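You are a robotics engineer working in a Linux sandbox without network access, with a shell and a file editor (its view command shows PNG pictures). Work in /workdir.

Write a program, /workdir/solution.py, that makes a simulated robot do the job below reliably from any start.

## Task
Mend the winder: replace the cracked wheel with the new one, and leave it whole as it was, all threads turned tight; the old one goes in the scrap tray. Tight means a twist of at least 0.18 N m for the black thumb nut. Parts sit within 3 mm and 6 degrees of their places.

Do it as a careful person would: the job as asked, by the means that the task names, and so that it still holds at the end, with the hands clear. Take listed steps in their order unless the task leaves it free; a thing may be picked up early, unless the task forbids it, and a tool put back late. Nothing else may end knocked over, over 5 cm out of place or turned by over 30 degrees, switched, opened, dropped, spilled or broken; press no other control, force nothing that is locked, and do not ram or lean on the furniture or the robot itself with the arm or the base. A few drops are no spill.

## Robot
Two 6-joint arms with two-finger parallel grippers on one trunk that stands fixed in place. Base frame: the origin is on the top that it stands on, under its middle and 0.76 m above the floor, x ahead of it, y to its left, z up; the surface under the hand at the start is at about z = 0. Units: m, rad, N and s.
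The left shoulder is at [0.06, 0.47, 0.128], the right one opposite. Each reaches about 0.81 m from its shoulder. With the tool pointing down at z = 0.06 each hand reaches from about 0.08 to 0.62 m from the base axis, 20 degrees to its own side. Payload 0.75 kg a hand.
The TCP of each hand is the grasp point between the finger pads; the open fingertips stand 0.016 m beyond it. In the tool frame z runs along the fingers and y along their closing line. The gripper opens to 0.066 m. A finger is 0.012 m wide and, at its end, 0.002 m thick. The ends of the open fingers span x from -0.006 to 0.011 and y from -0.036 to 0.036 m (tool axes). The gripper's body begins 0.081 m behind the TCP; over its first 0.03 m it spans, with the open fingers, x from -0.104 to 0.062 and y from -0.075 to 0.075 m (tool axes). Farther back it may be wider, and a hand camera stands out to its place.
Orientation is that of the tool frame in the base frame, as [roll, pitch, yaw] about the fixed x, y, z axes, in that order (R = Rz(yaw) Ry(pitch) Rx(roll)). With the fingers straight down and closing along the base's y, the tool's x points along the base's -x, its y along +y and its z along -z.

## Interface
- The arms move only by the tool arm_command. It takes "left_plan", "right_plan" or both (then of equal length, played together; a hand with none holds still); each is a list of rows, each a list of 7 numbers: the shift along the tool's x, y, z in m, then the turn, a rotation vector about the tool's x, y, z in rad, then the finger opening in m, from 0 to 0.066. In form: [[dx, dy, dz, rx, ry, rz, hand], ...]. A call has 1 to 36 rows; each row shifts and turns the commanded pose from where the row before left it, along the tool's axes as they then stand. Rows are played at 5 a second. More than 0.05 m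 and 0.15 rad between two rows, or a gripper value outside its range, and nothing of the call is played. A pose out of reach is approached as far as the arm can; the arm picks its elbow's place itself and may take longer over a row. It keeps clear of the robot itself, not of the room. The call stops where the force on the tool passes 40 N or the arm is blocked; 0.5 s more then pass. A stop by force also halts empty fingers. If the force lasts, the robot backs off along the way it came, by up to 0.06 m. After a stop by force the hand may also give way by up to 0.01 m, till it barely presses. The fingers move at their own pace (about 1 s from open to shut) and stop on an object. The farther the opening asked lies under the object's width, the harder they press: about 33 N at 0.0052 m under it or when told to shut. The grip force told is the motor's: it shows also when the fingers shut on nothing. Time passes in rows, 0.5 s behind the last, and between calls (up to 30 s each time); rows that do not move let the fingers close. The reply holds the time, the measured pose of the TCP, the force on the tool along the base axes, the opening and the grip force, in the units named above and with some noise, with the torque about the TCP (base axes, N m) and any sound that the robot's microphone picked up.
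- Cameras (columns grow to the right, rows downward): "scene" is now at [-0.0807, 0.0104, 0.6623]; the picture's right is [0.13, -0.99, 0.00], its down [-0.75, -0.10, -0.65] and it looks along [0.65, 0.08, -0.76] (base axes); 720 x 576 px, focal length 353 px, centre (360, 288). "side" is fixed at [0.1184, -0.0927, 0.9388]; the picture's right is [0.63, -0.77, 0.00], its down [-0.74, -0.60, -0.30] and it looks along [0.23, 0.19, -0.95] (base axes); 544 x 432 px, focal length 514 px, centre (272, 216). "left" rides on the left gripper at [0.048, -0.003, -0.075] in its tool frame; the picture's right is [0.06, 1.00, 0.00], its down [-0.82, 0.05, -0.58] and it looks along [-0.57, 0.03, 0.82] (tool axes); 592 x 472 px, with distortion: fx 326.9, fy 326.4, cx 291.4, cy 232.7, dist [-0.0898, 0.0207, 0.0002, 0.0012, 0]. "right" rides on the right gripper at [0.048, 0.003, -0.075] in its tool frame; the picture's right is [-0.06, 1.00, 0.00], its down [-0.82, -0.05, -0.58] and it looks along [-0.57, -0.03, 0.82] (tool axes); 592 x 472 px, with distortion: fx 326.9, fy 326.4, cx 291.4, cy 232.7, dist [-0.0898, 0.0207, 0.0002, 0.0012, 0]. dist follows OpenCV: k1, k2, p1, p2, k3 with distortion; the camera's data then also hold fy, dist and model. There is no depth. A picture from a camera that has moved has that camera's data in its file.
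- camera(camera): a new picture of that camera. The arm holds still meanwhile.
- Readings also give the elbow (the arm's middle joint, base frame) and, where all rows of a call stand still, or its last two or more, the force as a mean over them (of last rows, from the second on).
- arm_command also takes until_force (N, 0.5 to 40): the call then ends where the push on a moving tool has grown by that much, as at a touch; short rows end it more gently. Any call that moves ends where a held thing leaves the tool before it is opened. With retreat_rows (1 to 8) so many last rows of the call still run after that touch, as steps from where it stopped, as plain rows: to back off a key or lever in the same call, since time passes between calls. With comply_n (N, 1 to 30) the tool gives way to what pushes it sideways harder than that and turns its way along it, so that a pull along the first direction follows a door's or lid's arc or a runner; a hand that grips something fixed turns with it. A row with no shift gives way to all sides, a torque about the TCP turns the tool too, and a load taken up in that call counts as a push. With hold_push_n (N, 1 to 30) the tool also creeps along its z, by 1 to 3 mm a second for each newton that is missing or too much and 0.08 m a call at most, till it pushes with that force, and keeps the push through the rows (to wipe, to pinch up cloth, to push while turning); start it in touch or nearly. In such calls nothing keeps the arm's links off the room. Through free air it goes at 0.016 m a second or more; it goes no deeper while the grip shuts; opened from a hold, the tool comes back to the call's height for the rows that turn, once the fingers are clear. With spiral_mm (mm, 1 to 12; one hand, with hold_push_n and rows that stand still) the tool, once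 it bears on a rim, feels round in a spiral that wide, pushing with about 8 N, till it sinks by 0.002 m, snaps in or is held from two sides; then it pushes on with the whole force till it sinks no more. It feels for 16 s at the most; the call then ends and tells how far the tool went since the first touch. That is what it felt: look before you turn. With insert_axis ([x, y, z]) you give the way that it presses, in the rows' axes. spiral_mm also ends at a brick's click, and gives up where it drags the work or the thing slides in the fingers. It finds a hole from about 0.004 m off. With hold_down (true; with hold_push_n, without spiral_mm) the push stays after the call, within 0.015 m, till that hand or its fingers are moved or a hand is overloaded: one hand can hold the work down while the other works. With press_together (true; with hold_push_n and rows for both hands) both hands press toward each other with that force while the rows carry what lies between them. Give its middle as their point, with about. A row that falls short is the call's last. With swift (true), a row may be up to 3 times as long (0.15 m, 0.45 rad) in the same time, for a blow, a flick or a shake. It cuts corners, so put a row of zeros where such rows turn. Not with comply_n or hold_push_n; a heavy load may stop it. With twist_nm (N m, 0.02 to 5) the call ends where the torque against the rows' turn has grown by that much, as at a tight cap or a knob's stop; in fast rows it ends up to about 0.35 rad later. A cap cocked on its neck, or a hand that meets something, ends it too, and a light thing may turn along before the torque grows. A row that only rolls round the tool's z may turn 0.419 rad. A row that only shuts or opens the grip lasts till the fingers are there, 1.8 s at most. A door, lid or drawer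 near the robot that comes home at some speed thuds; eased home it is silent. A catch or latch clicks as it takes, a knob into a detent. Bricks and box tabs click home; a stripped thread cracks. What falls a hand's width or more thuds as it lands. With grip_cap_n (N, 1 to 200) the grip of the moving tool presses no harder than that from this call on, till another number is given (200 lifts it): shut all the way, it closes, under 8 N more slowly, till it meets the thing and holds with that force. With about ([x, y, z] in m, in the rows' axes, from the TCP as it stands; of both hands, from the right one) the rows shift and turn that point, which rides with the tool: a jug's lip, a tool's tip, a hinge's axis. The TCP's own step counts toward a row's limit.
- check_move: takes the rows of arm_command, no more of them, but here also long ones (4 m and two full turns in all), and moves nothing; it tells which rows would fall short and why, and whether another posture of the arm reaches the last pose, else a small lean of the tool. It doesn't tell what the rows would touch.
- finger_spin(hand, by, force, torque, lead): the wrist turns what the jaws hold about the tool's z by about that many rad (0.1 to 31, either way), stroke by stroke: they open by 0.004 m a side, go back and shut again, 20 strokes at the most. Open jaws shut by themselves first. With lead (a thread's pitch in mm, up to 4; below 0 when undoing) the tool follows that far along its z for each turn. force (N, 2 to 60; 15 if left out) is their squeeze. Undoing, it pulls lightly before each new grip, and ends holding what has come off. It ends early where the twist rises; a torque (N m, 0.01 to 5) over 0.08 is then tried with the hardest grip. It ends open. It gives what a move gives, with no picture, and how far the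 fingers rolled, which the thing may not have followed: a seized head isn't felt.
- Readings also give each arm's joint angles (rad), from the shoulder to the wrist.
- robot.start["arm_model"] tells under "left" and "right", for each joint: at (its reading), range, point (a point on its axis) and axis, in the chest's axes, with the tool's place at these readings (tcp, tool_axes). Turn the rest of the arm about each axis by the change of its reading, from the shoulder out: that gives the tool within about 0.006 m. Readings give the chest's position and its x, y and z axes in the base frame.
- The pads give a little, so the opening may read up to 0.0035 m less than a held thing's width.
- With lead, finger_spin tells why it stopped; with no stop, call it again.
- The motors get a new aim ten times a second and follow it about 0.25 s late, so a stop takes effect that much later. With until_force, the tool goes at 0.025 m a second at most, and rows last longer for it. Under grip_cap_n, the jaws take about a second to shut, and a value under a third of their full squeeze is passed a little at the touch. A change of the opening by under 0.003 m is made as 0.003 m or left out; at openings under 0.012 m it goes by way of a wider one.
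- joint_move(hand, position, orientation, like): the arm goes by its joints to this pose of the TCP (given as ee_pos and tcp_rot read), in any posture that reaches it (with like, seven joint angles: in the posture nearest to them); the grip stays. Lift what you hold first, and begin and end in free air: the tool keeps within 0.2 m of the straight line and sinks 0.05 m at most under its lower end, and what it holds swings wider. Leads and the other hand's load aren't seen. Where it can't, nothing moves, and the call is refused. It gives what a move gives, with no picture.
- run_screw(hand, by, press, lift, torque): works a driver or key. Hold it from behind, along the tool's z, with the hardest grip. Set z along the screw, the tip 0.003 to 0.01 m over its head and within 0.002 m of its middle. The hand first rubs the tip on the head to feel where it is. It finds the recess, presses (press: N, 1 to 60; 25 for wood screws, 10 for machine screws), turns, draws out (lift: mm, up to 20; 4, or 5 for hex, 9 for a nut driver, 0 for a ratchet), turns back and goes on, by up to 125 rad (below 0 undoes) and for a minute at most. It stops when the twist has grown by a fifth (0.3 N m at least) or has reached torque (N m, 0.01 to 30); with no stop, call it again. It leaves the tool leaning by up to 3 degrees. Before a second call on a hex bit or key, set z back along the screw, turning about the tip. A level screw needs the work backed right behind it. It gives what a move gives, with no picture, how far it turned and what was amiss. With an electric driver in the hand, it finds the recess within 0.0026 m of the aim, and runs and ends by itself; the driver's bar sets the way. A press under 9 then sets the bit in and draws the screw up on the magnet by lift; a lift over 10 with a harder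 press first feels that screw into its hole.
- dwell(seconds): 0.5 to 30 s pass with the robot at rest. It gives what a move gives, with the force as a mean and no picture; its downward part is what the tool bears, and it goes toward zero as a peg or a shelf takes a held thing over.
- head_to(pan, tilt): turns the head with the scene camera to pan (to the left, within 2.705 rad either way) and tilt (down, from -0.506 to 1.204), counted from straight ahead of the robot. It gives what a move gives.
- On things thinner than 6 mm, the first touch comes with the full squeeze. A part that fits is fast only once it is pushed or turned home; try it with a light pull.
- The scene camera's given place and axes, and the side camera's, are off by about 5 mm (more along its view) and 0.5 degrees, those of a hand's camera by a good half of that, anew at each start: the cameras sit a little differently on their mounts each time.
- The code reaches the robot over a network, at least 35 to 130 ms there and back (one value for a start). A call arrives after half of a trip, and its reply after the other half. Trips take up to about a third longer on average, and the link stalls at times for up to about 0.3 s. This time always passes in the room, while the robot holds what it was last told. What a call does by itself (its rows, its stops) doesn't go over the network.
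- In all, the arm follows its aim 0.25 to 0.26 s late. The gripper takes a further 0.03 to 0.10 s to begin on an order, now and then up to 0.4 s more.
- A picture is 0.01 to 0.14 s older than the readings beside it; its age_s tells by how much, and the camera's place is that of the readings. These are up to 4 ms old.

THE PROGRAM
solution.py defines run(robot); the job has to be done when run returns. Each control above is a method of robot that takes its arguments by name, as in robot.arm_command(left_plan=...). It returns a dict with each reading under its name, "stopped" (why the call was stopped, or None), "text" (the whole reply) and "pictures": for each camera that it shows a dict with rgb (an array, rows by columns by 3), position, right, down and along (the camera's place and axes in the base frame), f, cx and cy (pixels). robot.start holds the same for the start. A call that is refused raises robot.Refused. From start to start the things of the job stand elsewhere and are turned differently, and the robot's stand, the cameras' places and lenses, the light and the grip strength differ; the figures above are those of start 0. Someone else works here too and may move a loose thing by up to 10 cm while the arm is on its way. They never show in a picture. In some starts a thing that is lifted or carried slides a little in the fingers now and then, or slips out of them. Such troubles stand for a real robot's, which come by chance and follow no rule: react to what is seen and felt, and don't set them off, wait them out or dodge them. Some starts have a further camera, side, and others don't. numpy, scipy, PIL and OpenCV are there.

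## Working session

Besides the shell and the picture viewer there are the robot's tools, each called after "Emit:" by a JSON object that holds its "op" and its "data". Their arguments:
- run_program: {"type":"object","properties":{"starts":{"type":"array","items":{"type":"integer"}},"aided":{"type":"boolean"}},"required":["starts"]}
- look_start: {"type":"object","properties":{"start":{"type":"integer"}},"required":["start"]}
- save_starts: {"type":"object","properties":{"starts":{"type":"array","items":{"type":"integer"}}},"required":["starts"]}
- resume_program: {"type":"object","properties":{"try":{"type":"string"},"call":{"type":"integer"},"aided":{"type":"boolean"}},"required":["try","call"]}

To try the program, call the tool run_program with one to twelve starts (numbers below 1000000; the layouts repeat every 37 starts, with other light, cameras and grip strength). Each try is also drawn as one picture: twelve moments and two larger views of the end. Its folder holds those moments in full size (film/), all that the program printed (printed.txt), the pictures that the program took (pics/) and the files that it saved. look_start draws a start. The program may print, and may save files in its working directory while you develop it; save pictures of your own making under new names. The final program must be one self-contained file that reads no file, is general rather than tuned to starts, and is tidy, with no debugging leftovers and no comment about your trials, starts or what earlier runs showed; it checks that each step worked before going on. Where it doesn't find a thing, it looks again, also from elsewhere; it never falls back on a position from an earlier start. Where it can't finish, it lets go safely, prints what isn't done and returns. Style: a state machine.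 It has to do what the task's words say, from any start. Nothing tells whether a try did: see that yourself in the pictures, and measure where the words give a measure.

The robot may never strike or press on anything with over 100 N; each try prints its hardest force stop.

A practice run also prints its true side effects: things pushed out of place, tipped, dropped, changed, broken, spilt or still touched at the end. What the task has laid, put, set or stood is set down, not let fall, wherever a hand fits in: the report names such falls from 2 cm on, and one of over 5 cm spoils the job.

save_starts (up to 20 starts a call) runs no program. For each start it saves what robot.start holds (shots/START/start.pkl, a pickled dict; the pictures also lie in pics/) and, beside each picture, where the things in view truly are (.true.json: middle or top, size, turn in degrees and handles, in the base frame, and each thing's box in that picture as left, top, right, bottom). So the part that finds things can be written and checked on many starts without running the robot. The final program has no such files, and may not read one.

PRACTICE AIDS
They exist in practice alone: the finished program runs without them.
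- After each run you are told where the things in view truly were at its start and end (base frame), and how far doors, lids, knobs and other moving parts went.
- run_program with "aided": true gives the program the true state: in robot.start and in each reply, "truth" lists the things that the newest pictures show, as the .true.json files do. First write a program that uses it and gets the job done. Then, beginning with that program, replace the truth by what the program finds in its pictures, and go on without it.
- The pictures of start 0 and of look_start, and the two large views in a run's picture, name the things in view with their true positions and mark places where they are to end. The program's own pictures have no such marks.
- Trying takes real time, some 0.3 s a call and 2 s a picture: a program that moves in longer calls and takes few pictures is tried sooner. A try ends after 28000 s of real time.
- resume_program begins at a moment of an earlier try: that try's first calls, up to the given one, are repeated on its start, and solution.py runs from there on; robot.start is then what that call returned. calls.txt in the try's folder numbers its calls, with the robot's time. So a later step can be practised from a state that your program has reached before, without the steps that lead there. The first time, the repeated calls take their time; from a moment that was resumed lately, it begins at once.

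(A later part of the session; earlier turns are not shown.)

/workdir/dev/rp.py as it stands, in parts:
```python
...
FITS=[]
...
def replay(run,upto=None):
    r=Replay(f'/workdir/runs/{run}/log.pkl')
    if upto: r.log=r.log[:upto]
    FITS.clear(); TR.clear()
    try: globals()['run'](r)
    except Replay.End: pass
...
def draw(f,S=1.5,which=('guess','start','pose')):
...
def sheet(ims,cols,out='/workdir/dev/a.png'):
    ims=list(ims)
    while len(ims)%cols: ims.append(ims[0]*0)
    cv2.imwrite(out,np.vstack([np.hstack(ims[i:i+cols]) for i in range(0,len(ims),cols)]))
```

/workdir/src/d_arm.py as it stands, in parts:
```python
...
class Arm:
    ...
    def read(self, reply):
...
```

```bash
cd /workdir; sed -n 331,620p src/e_job.py; cat dev/tail1.py dev/mk1.sh dev/rp.py
```

```text
        self.rise(arm)
        self.look(arm)

    def take(self, arm, part):
        self.approach(arm, part)
        self.close(arm, part)
        self.carry_off(arm, part)

    def fetch(self, part, target):
        """Take the part in a hand that reaches `target`, passing it over the board if need be."""
        if min(max(arm.span(part.place), arm.span(target)) for arm in self.arms) > FULL_SPAN:
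            giver, taker = (min(self.arms, key=lambda arm: arm.span(T)) for T in (part.place, target))
            if giver is not taker and taker.span(part.place) > FULL_SPAN:
                self.take(self.engage(giver), part)
                self.park(part, self.arms)
        self.take(self.hand_for(part.place, target), part)

    def let_go(self, part, seated=False):
        arm, T = part.arm, part.pose()
        arm.play(arm.rows_bearing())
        part.put(level(*T[:3, 3], yaw_of(T)), seated)
        arm.grip(part.opening)

    def set_down(self, part, place):
        """Lower the part, which hangs over `place`, till it stands; let go and see it standing."""
        arm, z = part.arm, place[2, 3]
        arm.reach(raised(part.tool_at(place), 12), within=3, tries=2, step=10)
        self.look(arm)
        for _ in range(4):
            reached = arm.sink(part.held[:3, 3], z, press=6)
            if reached > z + 4:
                raise Trouble(f'something is in the way of the {part.name}')
            if reached > z - 3:
                break
            z = reached
        self.let_go(part)
        arm.move(raised(arm.tool(), 28), step=5)
        self.find(arm, part)

    def park(self, part, arms=()):
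        arm = part.arm
        place = self.facing(arm, part, self.free_place(part, arms or [arm]))
        self.travel(arm, part.tool_at(place))
        self.set_down(part, place)

    def slip_on(self, part):
        """Bring the carried part onto its pin or pins."""
        arm = part.arm
        entry = self.facing(arm, part, raised(part.seat, part.pin - part.seat[2, 3]))
        self.travel(arm, part.tool_at(entry))
        for _ in range(4):
            self.look(arm)
            arm.reach(raised(part.tool_at(entry), 9), within=3, step=8)
            self.look(arm)
            foot = part.held[:3, 3]
            arm.line_up(part.tool_at(entry), foot, 6)
            z = arm.sink(foot, part.pin, press=6)
            for radius in (3, 4, 5, 6, 7):
                if z > part.pin - 2.5:
                    z = arm.rub(foot, entry[:3, 3], radius)
            arm.doubt_winder(0.5)
            if z <= part.pin - 2.5:
                return entry
            self.rise(arm)
        raise Trouble(f'the {part.name} does not go onto its place')

    def slide_home(self, part):
        """Put the carried wheel or bridge on its seat, let go and see it lying there."""
        arm, entry = part.arm, self.slip_on(part)
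        foot, seat = part.held[:3, 3], part.seat[2, 3]
        arm.move(raised(part.tool_at(entry), seat - part.pin), step=2.5, free=False)
        z = arm.sink(foot, seat, press=4)
        for radius in (3, 5, 7):
            if z > seat + 2:
                arm.sink(foot, seat, press=8)
                z = arm.rub(foot, entry[:3, 3], radius)
        if z > seat + 2:
            raise Trouble(f'the {part.name} does not slide home')
        self.let_go(part, seated=True)
        self.rise(arm)
        self.check_seat(arm, part)

    def check_seat(self, arm, part):
        """See from up to three sides whether the part lies on its seat."""
        for turn in (0, 1.2, -2.4):
            if turn:
                arm.move(arm.tool() @ level(0, 0, 0, turn))
            if self.sight(arm, self.look(arm), part, part.seat, rise=3):
                off = part.place[:3, 3] - part.seat[:3, 3]
                if norm(off[:2]) < 2.5 and -4 < off[2] < 2.2:
                    part.place = part.seat
                    return
        part.put(part.place)
        raise Trouble(f'the {part.name} does not lie on its seat')

    def wind_back(self, arm, nut, to):
        """Open the fingers round the nut on its stud and grip it anew, at the start of a stroke."""
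        z = max(nut.place[2, 3] + nut.grip - 0.5, nut.seat[2, 3] + 6)
        arm.play(arm.rows_bearing() + arm.rows_still(3, 42))
        for _ in range(3):
            if arm.height() < nut.seat[2, 3] + 4:
                arm.sink(TIPS, z + 1)
        if arm.height() < nut.seat[2, 3] + 3:
            raise Trouble('the fingers hang too low to turn the nut')
        arm.play(arm.rows_rolling(to - arm.roll()))
        arm.line_up(level(*nut.seat[:2, 3], z + TIP, yaw_of(arm.tool())) @ DOWN, TIPS, 0)
        for _ in range(3):
            if abs(arm.height() - z) > 2.2:
                arm.sink(TIPS, z)
        self.close(arm, nut)

    def thread(self, nut, turn):
        """Keep count of the nut's height on its stud as it is turned clockwise."""
        height = nut.place[2, 3] - nut.seat[2, 3] - PITCH * turn / (2 * math.pi)
        nut.place = raised(nut.seat, np.clip(height, 0, THREAD))

    def unscrew(self, arm, nut):
        """Turn the nut stroke by stroke under a light pull, till it follows that pull."""
        self.approach(arm, nut)
        for _ in range(14):
            self.wind_back(arm, nut, SWEEP)
            before, pull = arm.height(), -arm.friction[1, SHOULDER] - 0.012
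            arm.play(arm.rows_bearing(pull) + arm.rows_rolling(-SWEEP - arm.roll()) + arm.rows_still(2))
            for _ in range(2):
                if 1.8 < arm.height() - before < 4.5:
                    arm.play(arm.rows_bearing(pull - 0.003) + arm.rows_still(2))
            if arm.height() - before > 4:
                nut.place = raised(nut.place, arm.height() - before)
                return self.carry_off(arm, nut)
            self.thread(nut, -2 * SWEEP)
        raise Trouble(f'the {nut.name} does not come off')

    def screw_down(self, arm, nut):
        """Turn the nut in steps that shorten as its twist grows, till a fresh grip finds it tight."""
        free, aim = [0.05], TIGHT + 0.08
        for _ in range(15):
            self.wind_back(arm, nut, -SWEEP)
            rows, step, twists = arm.rows_bearing(arm.friction[1, SHOULDER]), 0.06, [0.0, 0.0]
            while arm.roll() + step < SWEEP + 0.1 and min(twists[-2:]) < aim - 0.02:
                arm.play(rows + arm.rows_rolling(step))
                self.thread(nut, step)
                twist = arm.twist()
                if twist < 0.12:
                    free.append(twist)
                twists.append(twist - max(np.median(free), 0))
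                rows, step = [], np.clip((aim - twists[-1]) / SEAT_RATE, 0.03, 0.38)
            if arm.roll() < 0.3 - SWEEP:
                print(f'The {nut.name} is tight, at about {np.mean(twists[-2:]):.2f} N m.')
                nut.place = nut.seat
                return arm.play(arm.rows_bearing())
        raise Trouble(f'the {nut.name} does not come tight')


class Job(Hands):
    """The state machine. Each state does what is still to do of its step and names the next state."""

    def __init__(self, robot):
        super().__init__(robot)
        self.interrupted, self.tight = 'undo_nuts', []

    def run(self, state='survey'):
        setbacks = 0
        while state != 'done':
            try:
                state = getattr(self, state)()
            except (Trouble, self.robot.Refused) as trouble:
                print(f'Setback in {state}: {trouble}.')
                setbacks += 1
                if state not in ('survey', 'recover'):
                    self.interrupted = state
                state = 'recover' if setbacks <= SETBACKS else 'give_up'

    def survey(self):
        """Find the winder, the bare board and whatever is missing."""
        for arm in sorted(self.arms, key=lambda arm: arm is not self.active):
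            self.rest(arm)
        found = self.overview()
        for pan, tilt in ((0, 0.95), (0.5, 0.9), (-0.5, 0.9), (0, 0.7)):
            if found is None:
                self.robot.head_to(pan=pan, tilt=tilt)
                found = self.overview()
        if found is None:
            raise Trouble('the winder is not to be seen')
        view, eye = found
        for arm in self.arms:
            arm.assume_winder(view.place @ inv(eye))
        self.chart_board(view, eye)
        for part in self.parts:
            if part.lost:
                for place in self.candidates(view, eye, part, (0, 0), 400)[:1]:
                    part.put(place)
        for part in self.parts:
            if part.arm:
                self.engage(part.arm)
                self.park(part)
        for part in self.parts:
            if part.lost:
                raise Trouble(f'the {part.name} is not to be seen')
        return self.interrupted

    def undo_nuts(self):
        for nut in self.nuts:
            if nut.seated:
                self.unscrew(self.hand_for(*(n.seat for n in self.nuts), self.tray.place), nut)
                self.park(nut)
        return 'lift_bridge'

    def lift_bridge(self):
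        if self.bridge.seated:
            self.take(self.hand_for(self.bridge.seat), self.bridge)
            self.park(self.bridge)
        return 'scrap_wheel'

    def scrap_wheel(self):
        if self.in_tray(self.old):
            return 'fit_wheel'
        self.fetch(self.old, self.tray.place)
        arm = self.old.arm
        for _ in range(4):
            place = self.facing(arm, self.old, raised(self.tray.place, 4))
            self.travel(arm, self.old.tool_at(place))
            if self.find(arm, self.tray) < 10:
                self.set_down(self.old, place)
                return 'scrap_wheel'
        raise Trouble('the scrap tray does not stay in place')

    def fit_wheel(self):
        if not self.new.seated:
            self.fetch(self.new, self.new.seat)
            self.slide_home(self.new)
        return 'fit_bridge'

    def fit_bridge(self):
        if not self.bridge.seated:
            self.fetch(self.bridge, self.bridge.seat)
            self.slide_home(self.bridge)
        return 'screw_nuts'

    def screw_nuts(self):
        for nut in self.nuts:
            if nut in self.tight:
                continue
            if nut.seated:
                arm = self.hand_for(nut.seat)
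                self.approach(arm, nut)
            else:
                self.fetch(nut, nut.seat)
                arm = nut.arm
                self.slip_on(nut)
                arm.sink(nut.held[:3, 3], nut.seat[2, 3] + THREAD, press=2)
                self.let_go(nut, seated=True)
                nut.place = raised(nut.seat, THREAD)
            self.screw_down(arm, nut)
            arm.grip(nut.opening)
            self.rise(arm)
            self.check_seat(arm, nut)
            self.tight.append(nut)
        return 'withdraw'

    def withdraw(self):
        self.rest(self.active)
        print('The winder is mended and the cracked wheel lies in the scrap tray.')
        return 'done'

    def recover(self):
        """Free the hands from whatever they touch; the survey then sorts things out."""
        for arm in self.arms:
            part = self.carried(arm)
            if part:
                arm.play(arm.rows_bearing() + arm.rows_still(3))
                if arm.gap < part.width - 4:
                    part.put(part.pose())
                    part.lost = True
            elif arm.opening < 28:
                arm.grip(max(arm.gap + 9, 28))
        return 'survey'

    def give_up(self):
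        print('Giving up.')
        return 'done'


def run(robot):
    Job(robot).run()


import pickle, io, base64
np.set_printoptions(precision=1, suppress=True, linewidth=200)
CP = None
TR = []
class Rec:
    def __init__(s, robot): s.r=robot; s.start=robot.start; s.Refused=robot.Refused; s.log=[]; s.n0=0; s.t=0; s.depth=0
    def __getattr__(s, n):
        def f(**k):
            try: r=getattr(s.r,n)(**k)
            except s.Refused as e:
                s.log.append((n,k,str(e))); note('REFUSED',n,e); raise
            s.t=r.get('t',s.t)
            s.log.append((n,k,{**r,'pictures':{c:{**p,'rgb':cv2.imencode('.png',p['rgb'])[1] if not isinstance(s.r,Replay) else None} for c,p in r.get('pictures',{}).items()}}))
            extra=[l for l in r['text'].split('\n') if n!="camera" and "joints allow" not in l and "stops so far" not in l and not l.startswith(('left_','right_','chest','head','t:'))]
            if r['stopped'] or extra: note('!!',n,r['stopped'],extra)
            return r
        return f
    def n(s): return s.n0+len(s.log)
    def dump(s,name,obj):
        class P(pickle.Pickler):
            def persistent_id(p,o):
                if o is s: return 'ROBOT'
                if isinstance(o,type) and globals().get(o.__name__) is o and o.__module__==Rec.__module__: return o.__name__
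                if isinstance(o,list):
                    for k in ('NUT','BRIDGE','TRAY','WINDER','BOARD'):
                        if globals().get(k) is o: return k
                return None
        if not isinstance(s.r,Replay):
            with open(f'cp_{s.n():03d}_{name}.pkl','wb') as f: P(f).dump((s.n(),name,obj))
    def load(s,data):
        class U(pickle.Unpickler):
            def persistent_load(u,k): return s if k=='ROBOT' else globals()[k]
        s.n0,name,obj=U(io.BytesIO(base64.b64decode(data))).load(); return name,obj
class Replay:
    class Refused(Exception): pass
    class End(BaseException): pass
    def __init__(s,path): s.start,s.log,s.cp=pickle.load(open(path,'rb')); s.i=0
    def __getattr__(s,n):
        def f(**k):
            if s.i>=len(s.log) or s.log[s.i][0]!=n: raise Replay.End()
            r=s.log[s.i][2]; s.i+=1
            if isinstance(r,str): raise s.Refused(r)
            return {**r,'pictures':{c:{**p,'rgb':cv2.imdecode(p['rgb'],1)} for c,p in r['pictures'].items()}}
        return f
def note(*a):
    TR.append(f'{R.n():4d} {R.t:5.0f} '+' '*R.depth+' '.join(str(x) for x in a))
def show(x):
    if isinstance(x,Part): return x.name
    if isinstance(x,Arm): return x.side
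    if isinstance(x,np.ndarray) and x.shape==(4,4): return f'{x[:3,3]}/{yaw_of(x):.2f}'
    if isinstance(x,float): return f'{x:.2f}'
    if isinstance(x,(View,list,tuple,np.ndarray)): return ''
    return str(x)
def traced(cls,name,after=None,before=True):
    f=getattr(cls,name)
    def g(self,*a,**k):
        n0=R.n()
        if before: note(name,*map(show,a)); R.depth+=1
        try: r=f(self,*a,**k)
        except Trouble as e:
            if not getattr(e,'told',0): note('TROUBLE in',name,e); e.told=1
            raise
        finally: R.depth-=before
        if after:
            t=after(self,r,R.n()-n0,*a)
            if t: note(name+':',t)
        return r
    setattr(cls,name,g)
def where(a): 
    T=a.tool(); return f'tip {apply(T,TIPS)} yaw {yaw_of(T):.2f} tilt {math.degrees(tilt_of(T)):.1f} gap {a.gap:.1f}'
LAST=[]
_fit=Fit.__init__
def fit_init(self,*a,**k): _fit(self,*a,**k); LAST.append(self)
Fit.__init__=fit_init
def fits():
    t=' '.join(f'{f.share:.2f}/{f.count}' for f in LAST); LAST.clear(); return t
_look=Bench.look
VIEWS={}
def look(self,arm):
    LAST.clear(); before=arm.tool()
    try: v=_look(self,arm)
    except Trouble: note('look failed',fits()); raise
    p=self.carried(arm)
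    note('look',fits(),'jump',arm.tool()[:3,3]-before[:3,3],where(arm),*([] if not p else ['held',p.held[:3,3]-p.hold()[:3,3],np.degrees(turn_of(p.held@DOWN))]))
    if isinstance(R.r,Replay): v.eye=arm.eye(); v.scenery=self.scenery(); VIEWS[R.n()]=v
    return v
Bench.look=look
traced(Bench,'sight',lambda s,r,n,arm,v,p,g,*a:f'{p.name} {r} {fits()} {show(p.place)} from {show(g)}',False)
traced(Bench,'candidates',lambda s,r,n,v,e,p,*a:f'{p.name} {[show(x) for x in r]}',False)
traced(Bench,'overview',lambda s,r,n:fits()+' '+(show(r[0].place@inv(r[1])) if r else 'none'),False)
traced(Bench,'free_place',lambda s,r,n,*a:show(r),False)
for m in HAND_METHODS if 'HAND_METHODS' in globals() else ('calibrate','rest','approach','carry_off','set_down','slip_on','slide_home','check_seat','unscrew','screw_down','let_go','hunt','upright'):
    if hasattr(Hands,m): traced(Hands,m)
traced(Hands,'close',lambda s,r,n,arm,*a:where(arm)+f' roll {arm.roll():.2f} M {arm.twist():.2f}',False)
traced(Arm,'twist',lambda s,r,n:(f'{r:.2f} roll {s.roll():.2f} '+where(s)) if r>0.1 else None,False)
traced(Arm,'line_up',lambda s,r,n,g,p,h,*a:f'{n} calls miss {s.miss(g,p)} h {s.height(p)-apply(g,p)[2]:.1f}',False)
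traced(Arm,'sink',lambda s,r,n,p,z,*a:f'to {z:.1f} at {apply(s.tool(),p)}',False)
traced(Arm,'rub',lambda s,r,n,p,t,rad:f'{rad} at {apply(s.tool(),p)}',False)
def state(name):
    f=getattr(Job,name)
    def g(self):
        R.dump(name,self); note('=====',name); return f(self)
    setattr(Job,name,g)
for m in ('survey','undo_nuts','lift_bridge','scrap_wheel','fit_wheel','fit_bridge','screw_nuts','inspect','withdraw','recover','give_up'):
    if hasattr(Job,m): state(m)
_run=run
def run(robot):
    global R
    R=Rec(robot)
    try:
        cp=robot.cp if isinstance(robot,Replay) else CP
        if cp:
            name,job=R.load(cp); job.run(name)
        else: _run(R)
    finally:
        if not isinstance(robot,Replay):
            open('trace.txt','w').write('\n'.join(TR)+'\n')
            pickle.dump((robot.start,R.log,CP),open('log.pkl','wb'))
#!/bin/bash
# mk1.sh [checkpoint.pkl] [extra.py]: traced build
cd /workdir
cat src/[a-z]_*.py dev/tail1.py > solution.py
[ -n "$1" ] && echo "CP='$(base64 -w0 $1)'" >> solution.py
[ -n "$2" ] && cat $2 >> solution.py
python3 -c "exec(open('/workdir/solution.py').read())" && echo built
"""usage: from rp import *; job=replay(run, upto)"""
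import sys,glob
exec(''.join(open(f).read() for f in sorted(glob.glob('/workdir/src/[a-z]_*.py')))+open('/workdir/dev/tail1.py').read(),globals())
FITS=[]
_fi=Fit.__init__
def _fi2(self,view,edges_at,guess,doubt,reaches,start=None):
    _fi(self,view,edges_at,guess,doubt,reaches,start); self.view,self.edges_at,self.guess,self.start,self.call=view,edges_at,guess,start,R.n(); FITS.append(self)
Fit.__init__=_fi2
def replay(run,upto=None):
    r=Replay(f'/workdir/runs/{run}/log.pkl')
    if upto: r.log=r.log[:upto]
    FITS.clear(); TR.clear()
    try: globals()['run'](r)
    except Replay.End: pass
def bright(v): return np.clip(255*(v.rgb/np.percentile(v.rgb,99.5))**0.7,0,255).astype(np.uint8)[:,:,::-1].copy()
def draw(f,S=1.5,which=('guess','start','pose')):
    im=cv2.resize(bright(f.view),None,fx=S,fy=S,interpolation=cv2.INTER_CUBIC)
    for w,c in (('guess',(0,255,255)),('start',(255,128,0))):
        T=getattr(f,w)
        if w in which and T is not None:
            for p in f.edges_at(T).pixels: cv2.circle(im,tuple(np.round((p+.5)*S-.5).astype(int)),1,c,-1)
    if hasattr(f,'edges'):
        for p,g in zip(f.edges.pixels,f.good): cv2.circle(im,tuple(np.round((p+.5)*S-.5).astype(int)),1,(0,255,0) if g else (0,0,255),-1)
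    cv2.putText(im,f'{f.call} {f.share:.2f}/{f.count}',(5,20),0,.6,(255,255,255),2)
    return im
def sheet(ims,cols,out='/workdir/dev/a.png'):
    ims=list(ims)
    while len(ims)%cols: ims.append(ims[0]*0)
    cv2.imwrite(out,np.vstack([np.hstack(ims[i:i+cols]) for i in range(0,len(ims),cols)]))
```

```bash
cd /workdir; sed -n '/===== fit_bridge/,$p' runs/019_start24/trace.txt | head -70; ls runs/019_start24 runs/019_start24/pics | head -40
```

```text
 208   428 ===== fit_bridge
 208   428 rest right
 209   433 approach left bridge
 211   437  look 0.52/63 0.45/60 0.49/66 0.51/70 0.29/48 jump [0. 0. 0.] tip [101.6 122.5  84. ] yaw -1.57 tilt 0.8 gap 27.7
 211   437  sight: bridge True 0.60/124 [102.6 123.5   7.4]/-1.56 from [102.1 121.5   7.9]/-1.57
 213   440  look 0.97/38 jump [ 0.  -1.3  0.4] tip [103.4 120.4  26.1] yaw -1.56 tilt 0.1 gap 27.7
 213   440  sight: bridge False 0.54/151 [102.6 123.5   7.4]/-1.56 from [102.6 123.5   7.4]/-1.56
 213   440  candidates: bridge ['[102.6 121.5   9. ]/-1.57', '[102.6 181.5   9. ]/-1.57', '[98.6 61.5  9. ]/-1.66']
 213   440  sight: bridge True 0.56/156 [102.3 121.2   7.9]/-1.57 from [102.6 121.5   9. ]/-1.57
 214   442  line_up: 1 calls miss [0.4 0.3] h 12.5
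 215   442  look 0.88/37 jump [-0.1 -0.2  0.1] tip [104.2 116.5  21.9] yaw -1.57 tilt 1.7 gap 27.7
 215   442  sight: bridge True 0.81/217 [101.9 119.4   3.5]/-1.57 from [102.3 121.2   7.9]/-1.57
 216   444  sink: to 5.0 at [102.3 118.6   8.6]
 217   446  sink: to 5.0 at [102.4 118.6   8.6]
 217   446  TROUBLE in approach the fingers do not get down round the bridge
 217   446 ===== recover
 217   446 ===== survey
 217   446 rest left
 219   455 rest right
 221   456 overview: 0.82/195 [263.1  41.2   8.5]/0.01
 221   456 ===== fit_bridge
 221   456 calibrate left
 223   463  look 0.95/80 0.94/322 0.94/322 0.94/322 0.94/322 jump [ -0.8 -14.5  -0.7] tip [ -3.3 -15.8 147.8] yaw -0.02 tilt 1.2 gap 65.7
 225   467  look 1.00/84 0.95/283 0.95/283 0.95/283 0.95/283 jump [-0.  -0.1  0.3] tip [  0.8  -2.1 118.3] yaw -1.51 tilt 0.5 gap 65.7
 227   471  look 0.99/83 0.99/360 0.99/360 0.99/360 0.99/360 jump [ 0.2  0.2 -0.3] tip [  1.8   1.1 107.4] yaw -0.02 tilt 0.6 gap 65.7
 227   471 approach left bridge
 229   475  look 0.57/73 0.55/78 0.55/77 0.54/76 0.54/76 jump [-0.4  1.  -0.1] tip [101.3 118.9  89.9] yaw -1.57 tilt 0.3 gap 27.7
 229   475  sight: bridge True 0.60/115 [102.6 122.4   3.8]/-1.57 from [101.9 119.4   3.5]/-1.57
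 231   478  look 0.91/40 jump [-0.  -1.6  0.7] tip [102.4 119.6  23.8] yaw -1.57 tilt 0.1 gap 27.7
 231   478  sight: bridge True 0.74/206 [102.1 118.9   2.5]/-1.57 from [102.6 122.4   3.8]/-1.57
 232   479  line_up: 1 calls miss [-0.4 -0.3] h 15.3
 233   479  look 0.78/29 jump [0. 0. 0.] tip [105.5 114.3  19.3] yaw -1.57 tilt 2.0 gap 27.7
 233   479  sight: bridge True 0.78/195 [102.  118.9   2.5]/-1.57 from [102.1 118.9   2.5]/-1.57
 234   482  sink: to 4.0 at [103.8 115.8   8.9]
 235   484  sink: to 4.0 at [103.4 116.3   8.9]
 235   484  TROUBLE in approach the fingers do not get down round the bridge
 235   484 ===== recover
 235   484 ===== survey
 235   484 rest left
 237   492 rest right
 239   494 overview: 0.82/194 [263.1  41.2   8.6]/0.01
 239   494 ===== fit_bridge
 239   494 calibrate left
 241   501  look 0.99/83 0.97/318 0.97/318 0.40/136 0.97/318 jump [  0.9 -13.8  -1. ] tip [  2.7 -12.6 150. ] yaw -0.01 tilt 0.9 gap 65.7
 243   505  look 1.00/84 0.94/281 0.94/281 0.94/281 0.94/281 jump [-0.2 -0.1  0.6] tip [  0.7  -0.2 118.6] yaw -1.50 tilt 0.7 gap 65.7
 245   509  look 0.96/81 0.98/350 0.98/350 0.98/350 0.98/350 jump [-0.   0.2 -0.3] tip [ -0.2  -0.9 107. ] yaw -0.01 tilt 0.2 gap 65.7
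 245   509 approach left bridge
 247   513  look 0.51/62 0.55/71 0.55/71 0.55/71 0.32/36 jump [0. 0. 0.] tip [104.2 115.8  88.2] yaw -1.57 tilt 0.2 gap 27.7
 247   513  sight: bridge False 0.53/100 [102.  118.9   2.5]/-1.57 from [102.  118.9   2.5]/-1.57
 247   513  candidates: bridge ['[102.  124.9   9. ]/-1.57', '[102.  184.9   9. ]/-1.57', '[84.  68.9  9. ]/-2.09']
 247   513  sight: bridge True 0.64/119 [102.6 123.9   8.5]/-1.57 from [102.  124.9   9. ]/-1.57
 249   516  look 0.88/43 jump [-0.1 -1.2  0.5] tip [101.7 121.7  28.1] yaw -1.57 tilt 0.3 gap 27.7
 249   516  sight: bridge True 0.58/161 [102.3 121.1   7.6]/-1.57 from [102.6 123.9   8.5]/-1.57
 250   517  line_up: 1 calls miss [-0.2 -0.1] h 16.8
 251   517  look 0.82/33 jump [-0.  0.  0.] tip [105.6 116.2  25.9] yaw -1.56 tilt 2.3 gap 27.7
 251   517  sight: bridge True 0.81/201 [102.2 119.5   3.8]/-1.57 from [102.3 121.1   7.6]/-1.57
 254   522  look 0.53/65 0.41/55 0.41/55 0.52/66 0.50/67 jump [0. 0. 0.] tip [103.5 117.3  88.4] yaw -1.57 tilt 0.1 gap 27.7
 254   522  sight: bridge True 0.56/109 [102.5 120.4   3.8]/-1.57 from [102.2 119.5   3.8]/-1.57
 256   525  look 0.89/41 jump [-0.2 -0.5  0.2] tip [102.1 118.7  23.3] yaw -1.57 tilt 0.1 gap 27.7
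 256   525  sight: bridge True 0.75/209 [102.  119.    2.3]/-1.57 from [102.5 120.4   3.8]/-1.57
 258   528  line_up: 2 calls miss [0.8 0.2] h 16.2
 259   528  look 0.88/37 jump [-0.  -0.1  0.1] tip [104.3 113.6  20.1] yaw -1.57 tilt 1.8 gap 27.7
 259   528  sight: bridge True 0.78/209 [102.2 118.1   2.2]/-1.57 from [102.  119.    2.3]/-1.57
 260   531  sink: to 3.7 at [102.9 115.7   8.9]
 261   533  sink: to 3.7 at [102.9 115.7   8.8]
 261   533  TROUBLE in approach the fingers do not get down round the bridge
 261   533 ===== give_up
runs/019_start24:
calls.txt
cp_000_survey.pkl
cp_003_undo_nuts.pkl
cp_134_lift_bridge.pkl
cp_154_scrap_wheel.pkl
cp_174_fit_wheel.pkl
cp_174_scrap_wheel.pkl
cp_208_fit_bridge.pkl
cp_217_recover.pkl
cp_217_survey.pkl
cp_221_fit_bridge.pkl
cp_235_recover.pkl
cp_235_survey.pkl
cp_239_fit_bridge.pkl
cp_261_give_up.pkl
film
film.png
log.pkl
pics
printed.txt
solution.py
trace.txt

runs/019_start24/pics:
000_left.json
000_left.png
000_right.json
000_right.png
000_scene.json
000_scene.png
000_side.json
000_side.png
004_scene.json
004_scene.png
007_left.json
007_left.png
009_left.json
009_left.png
012_left.json
```

```bash
cd /workdir; sed -n '/===== lift_bridge/,/===== scrap/p' runs/019_start24/trace.txt | head -40; cat dev/calls.py
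```

```text
 134   292 ===== lift_bridge
 134   292 approach left bridge
 137   303  look 0.97/330 jump [ 0.1 -0.1 -0. ] tip [ 2.6 -0.7 86.4] yaw -0.00 tilt 0.2 gap 27.7
 139   304  look 0.92/294 jump [ 0.1 -0.  -0.1] tip [ 2.3 -1.9 69.5] yaw -0.00 tilt 0.1 gap 27.7
 141   308  line_up: 2 calls miss [-0.   0.8] h 13.2
 142   308  look 0.95/293 jump [0.  0.1 0. ] tip [ 2.9 -2.5 66.7] yaw 0.00 tilt 1.3 gap 27.7
 143   310  sink: to 53.5 at [ 1.3 -0.8 52.7]
 144   312 close: tip [ 1.6 -0.7 52.8] yaw 0.00 tilt 0.5 gap 19.4 roll -1.04 M 0.00
 144   312 carry_off left bridge
 146   314  look 0.63/167 0.64/169 0.98/313 jump [-0.  -0.2 -0.1] tip [ 1.5 -1.1 85.8] yaw 0.00 tilt 0.9 gap 19.4 held [-0.7 -0.  -0.9] [0.3 0.1 0.1]
 146   314 free_place: [104. 122.   9.]/-1.57
 147   319 set_down bridge [104. 122.   9.]/-1.57
 149   322  look 0.70/189 0.77/206 0.88/35 jump [ 0.2 -1.8  0.4] tip [103.4 118.5  23.1] yaw -1.57 tilt 0.2 gap 19.4 held [-2.   0.3  1.3] [ 0.4 -0.6  0.4]
 150   324  sink: to 9.0 at [101.1 120.7   6.2]
 150   324  let_go bridge
 154   329  look 0.60/41 jump [ 0.2 -0.6  0.1] tip [104.1 119.   37.8] yaw -1.57 tilt 1.4 gap 28.1
 154   329  sight: bridge False 0.53/137 [101.1 120.7   6.2]/-1.57 from [101.1 120.7   6.2]/-1.57
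 154   329  candidates: bridge ['[101.1 122.7   9. ]/-1.57', '[101.1 182.7   9. ]/-1.57', '[99.1 62.7  9. ]/-1.66']
 154   329  sight: bridge True 0.55/142 [102.1 121.5   7.9]/-1.57 from [101.1 122.7   9. ]/-1.57
 154   329 ===== scrap_wheel
import pickle,sys,numpy as np
st,log,cp=pickle.load(open(sys.argv[1]+'/log.pkl','rb'))
a,b=int(sys.argv[2]),int(sys.argv[3]); off=int(sys.argv[4]) if len(sys.argv)>4 else 0
for i in range(a-1-off,min(b-off,len(log))):
    n,k,r=log[i]
    if n=='camera': continue
    if isinstance(r,str): print(i+1+off,n,'REFUSED',r); continue
    side='left' if 'left_plan' in k or k.get('camera')=='left' or k.get('hand')=='left' else 'right'
    rows=np.array(k.get(side+'_plan',np.zeros((0,7))))
    o={x:v for x,v in k.items() if 'plan' not in x}
    print(i+1+off,f"{r['t']:.0f}",n[:6],side[0],len(rows),f"rz {rows[:,5].sum():.2f} op {rows[-1,6]*1000:.0f}" if len(rows) else '',o,'| pos',np.round(np.array(r[side+'_ee_pos'])*1000,1),'gap',round(r[side+'_finger_gap']*1000,1),'F',r[side+'_finger_force'],'M',r[side+'_ft_torque'][2],'roll',r[side+'_joint angles'][6],r['stopped'] or '')
```

```bash
cd /workdir/dev; cat > t7.py <<'E'
exec(open('rp.py').read())
replay('019_start24',216)
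fs=[f for f in FITS if f.call in (211,213,215,154)]
for f in fs: print(f.call,f.share,f.count)
sel=[[f for f in FITS if f.call==c][-1] for c in (154,211,213,215)]
sheet([draw(f,1.5,()) for f in sel],2)
E
python3 t7.py
```

```text
154 0.6029411764705882 41
154 0.5310077519379846 137
154 0.5525291828793775 142
211 0.5163934426229508 63
211 0.45112781954887216 60
211 0.4852941176470588 66
211 0.5147058823529411 70
211 0.2909090909090909 48
211 0.6019417475728155 124
213 0.9743589743589743 38
213 0.5392857142857143 151
213 0.5571428571428572 156
215 0.8809523809523809 37
215 0.8066914498141264 217
```

View /workdir/dev/a.png

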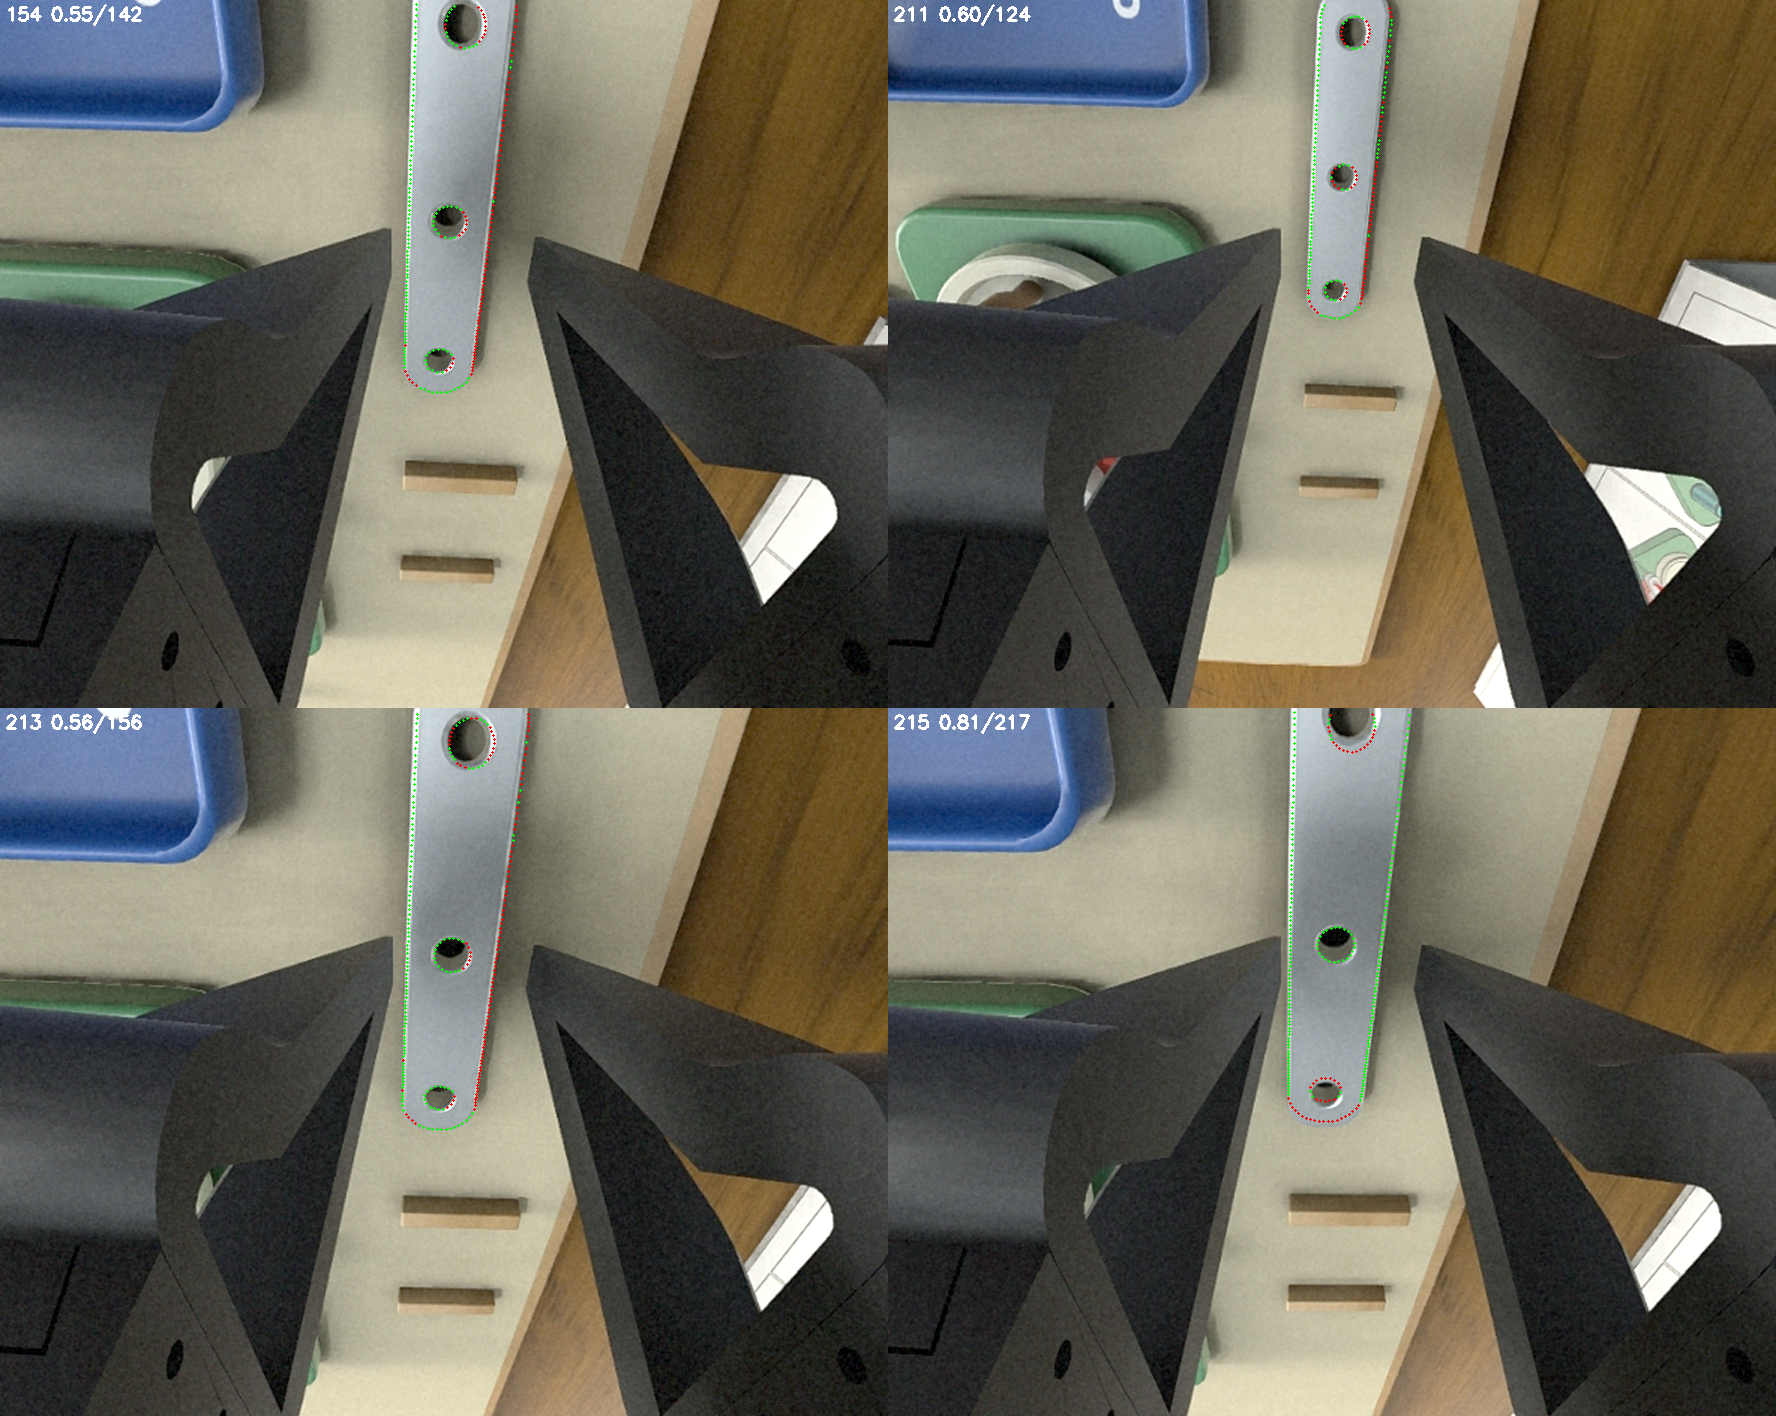

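```bash
cd /workdir; sed -n '/===== undo_nuts/,/TROUBLE/p' runs/019_start18/trace.txt | tail -12; echo; grep -n -B14 TROUBLE runs/019_start20/trace.txt | head -30; python3 dev/calls.py runs/019_start20 90 100; echo; sed -n '/screw_down/,$p' runs/019_start21/trace.txt | grep -E "twist|screw_down" | head -30
```

```text
 606   905  twist: 0.25 roll 2.53 tip [-41.1  -0.4  65.1] yaw 2.70 tilt 1.4 gap 24.8
 607   906  twist: 0.30 roll 2.60 tip [-41.   -0.3  65. ] yaw 2.63 tilt 1.4 gap 24.8
 608   906  twist: 0.31 roll 2.63 tip [-41.   -0.3  65. ] yaw 2.59 tilt 1.4 gap 24.8
 614   919  line_up: 4 calls miss [-0.6  0.5] h 1.5
 615   920  close: tip [-39.9  -0.6  67.5] yaw 1.71 tilt 0.2 gap 25.9 roll -2.79 M -0.01
 616   922  twist: 0.33 roll -2.74 tip [-39.9  -0.6  67.5] yaw 1.69 tilt 0.2 gap 25.9
 617   922  twist: 0.37 roll -2.71 tip [-39.9  -0.6  67.5] yaw 1.66 tilt 0.2 gap 25.9
 620   926 check_seat left near nut
 621   926  look 0.97/207 jump [-1.1  0.8  0. ] tip [-39.7   0.1  87.8] yaw 1.66 tilt 0.2 gap 35.7
 621   926  sight: near nut True 0.74/61 [-40.8   0.3  59.3]/-2.36 from [-41.   0.  60.]/-2.36
 621   926 ===== withdraw
 621   926 rest left

45-  82   181  sink: to 9.0 at [-83.4 130.    7.4]
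46-  82   181  let_go far nut
47-  86   185  look 1.00/44 jump [ 0.3 -0.2  0.2] tip [-83.2 131.4  43.5] yaw 1.57 tilt 0.7 gap 35.7
48-  86   185  sight: far nut True 0.83/63 [-83.1 129.4   7.9]/1.57 from [-83.4 130.    7.4]/1.57
49-  86   185 unscrew left near nut
50-  86   185  approach left near nut
51-  90   198   look 0.92/359 jump [ 0.5 -0.   0.4] tip [-42.8   2.4  87.5] yaw 3.14 tilt 0.1 gap 35.7
52-  92   200   look 0.92/371 jump [ 0.   0.1 -0. ] tip [-41.3  -0.8  82.7] yaw 3.14 tilt 0.7 gap 35.7
53-  94   204   line_up: 2 calls miss [ 0.2 -0.5] h 15.1
54-  95   204   look 0.94/375 jump [-0.1  0.  -0. ] tip [-40.7  -1.   79.5] yaw 3.14 tilt 1.0 gap 35.7
55-  96   206   sink: to 64.5 at [-41.8   1.9  61.7]
56-  98   210  sink: to 67.0 at [-42.7   4.4  60. ]
57-  99   212  sink: to 67.0 at [-43.1   5.6  59.4]
58- 100   214  sink: to 67.0 at [-43.1   5.9  61.8]
59: 100   214  TROUBLE in unscrew the fingers hang too low to turn the nut
91 200 arm_co l 4 rz -0.00 op 36 {} | pos [280.3   4.2  95.8] gap 35.7 F 0.1 M 0.01 roll -1.991 
93 202 arm_co l 7 rz 0.00 op 36 {} | pos [281.7   4.7  94. ] gap 35.7 F 0.1 M -0.01 roll -1.99 
94 204 arm_co l 7 rz -0.00 op 36 {} | pos [281.    4.1  92.8] gap 35.7 F 0.2 M 0.0 roll -1.99 
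96 206 arm_co l 8 rz 0.00 op 36 {} | pos [280.1   6.5  75.1] gap 35.7 F 0.1 M 0.02 roll -1.99 
97 208 arm_co l 4 rz 0.00 op 42 {} | pos [279.3   8.1  70.6] gap 41.7 F 0.2 M 0.0 roll -1.99 
98 210 arm_co l 7 rz -0.00 op 42 {} | pos [279.    9.2  73.6] gap 41.7 F 0.0 M 0.01 roll -1.99 
99 212 arm_co l 6 rz -0.00 op 42 {} | pos [278.8  10.3  72.9] gap 41.7 F 0.1 M 0.03 roll -1.99 
100 214 arm_co l 6 rz 0.00 op 42 {} | pos [278.7  10.8  75.3] gap 41.7 F 0.1 M 0.0 roll -1.99 

 272   530 screw_down left far nut
 395   679  twist: 0.11 roll -2.72 tip [41.9  0.1 65.5] yaw 1.75 tilt 1.0 gap 24.8
 431   714  twist: 0.14 roll 2.57 tip [40.1 -0.2 66.5] yaw 2.76 tilt 0.3 gap 25.7
 432   715  twist: 0.32 roll 2.79 tip [40.3  0.3 66.4] yaw 2.55 tilt 0.4 gap 25.7
 433   716  twist: 0.35 roll 2.82 tip [40.5  0.4 66.5] yaw 2.52 tilt 0.4 gap 25.7
 437   723  twist: 0.33 roll -2.73 tip [41.7  0.7 68.3] yaw 1.79 tilt 0.5 gap 25.7
 438   724  twist: 0.27 roll -2.70 tip [41.8  0.8 68.3] yaw 1.76 tilt 0.6 gap 25.7
 439   725  twist: 0.21 roll -2.66 tip [41.9  0.5 68.2] yaw 1.71 tilt 0.6 gap 25.5
 441   726  twist: 0.54 roll -2.23 tip [42.5  0.3 67.9] yaw 1.30 tilt 0.4 gap 24.8
 442   727  twist: 0.51 roll -2.20 tip [42.5  0.2 67.9] yaw 1.27 tilt 0.4 gap 24.8
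 446   732  twist: 0.52 roll -2.74 tip [41.9 -0.1 68.1] yaw 1.80 tilt 0.5 gap 25.3
 447   733  twist: 0.53 roll -2.71 tip [42.  -0.1 68.1] yaw 1.77 tilt 0.5 gap 25.5
 497   818 screw_down left near nut
 546   884  twist: 0.10 roll 1.16 tip [-40.6  -0.1  67.6] yaw -2.25 tilt 0.6 gap 25.7
 656  1012  twist: 0.13 roll 2.10 tip [-41.9   0.   63.5] yaw 3.10 tilt 1.4 gap 24.8
 657  1013  twist: 0.20 roll 2.34 tip [-41.9   0.4  63.5] yaw 2.86 tilt 1.5 gap 24.8
 658  1013  twist: 0.39 roll 2.48 tip [-41.9   0.5  63.5] yaw 2.73 tilt 1.5 gap 24.8
 659  1014  twist: 0.38 roll 2.51 tip [-41.9   0.6  63.5] yaw 2.70 tilt 1.5 gap 24.8
 666  1027  twist: 0.25 roll -2.72 tip [-40.9   0.8  67.2] yaw 1.64 tilt 1.2 gap 25.5
 667  1028  twist: 0.19 roll -2.65 tip [-40.9   0.7  67. ] yaw 1.56 tilt 1.2 gap 25.3
 668  1029  twist: 0.40 roll -2.49 tip [-40.7   0.8  67. ] yaw 1.42 tilt 1.2 gap 24.8
 669  1030  twist: 0.46 roll -2.46 tip [-40.7   0.7  66.9] yaw 1.39 tilt 1.2 gap 24.8
 674  1037  twist: 0.28 roll -2.73 tip [-40.9  -0.1  66.6] yaw 1.65 tilt 1.1 gap 25.7
 675  1038  twist: 0.29 roll -2.70 tip [-40.8   0.2  66.4] yaw 1.62 tilt 1.2 gap 25.7
```

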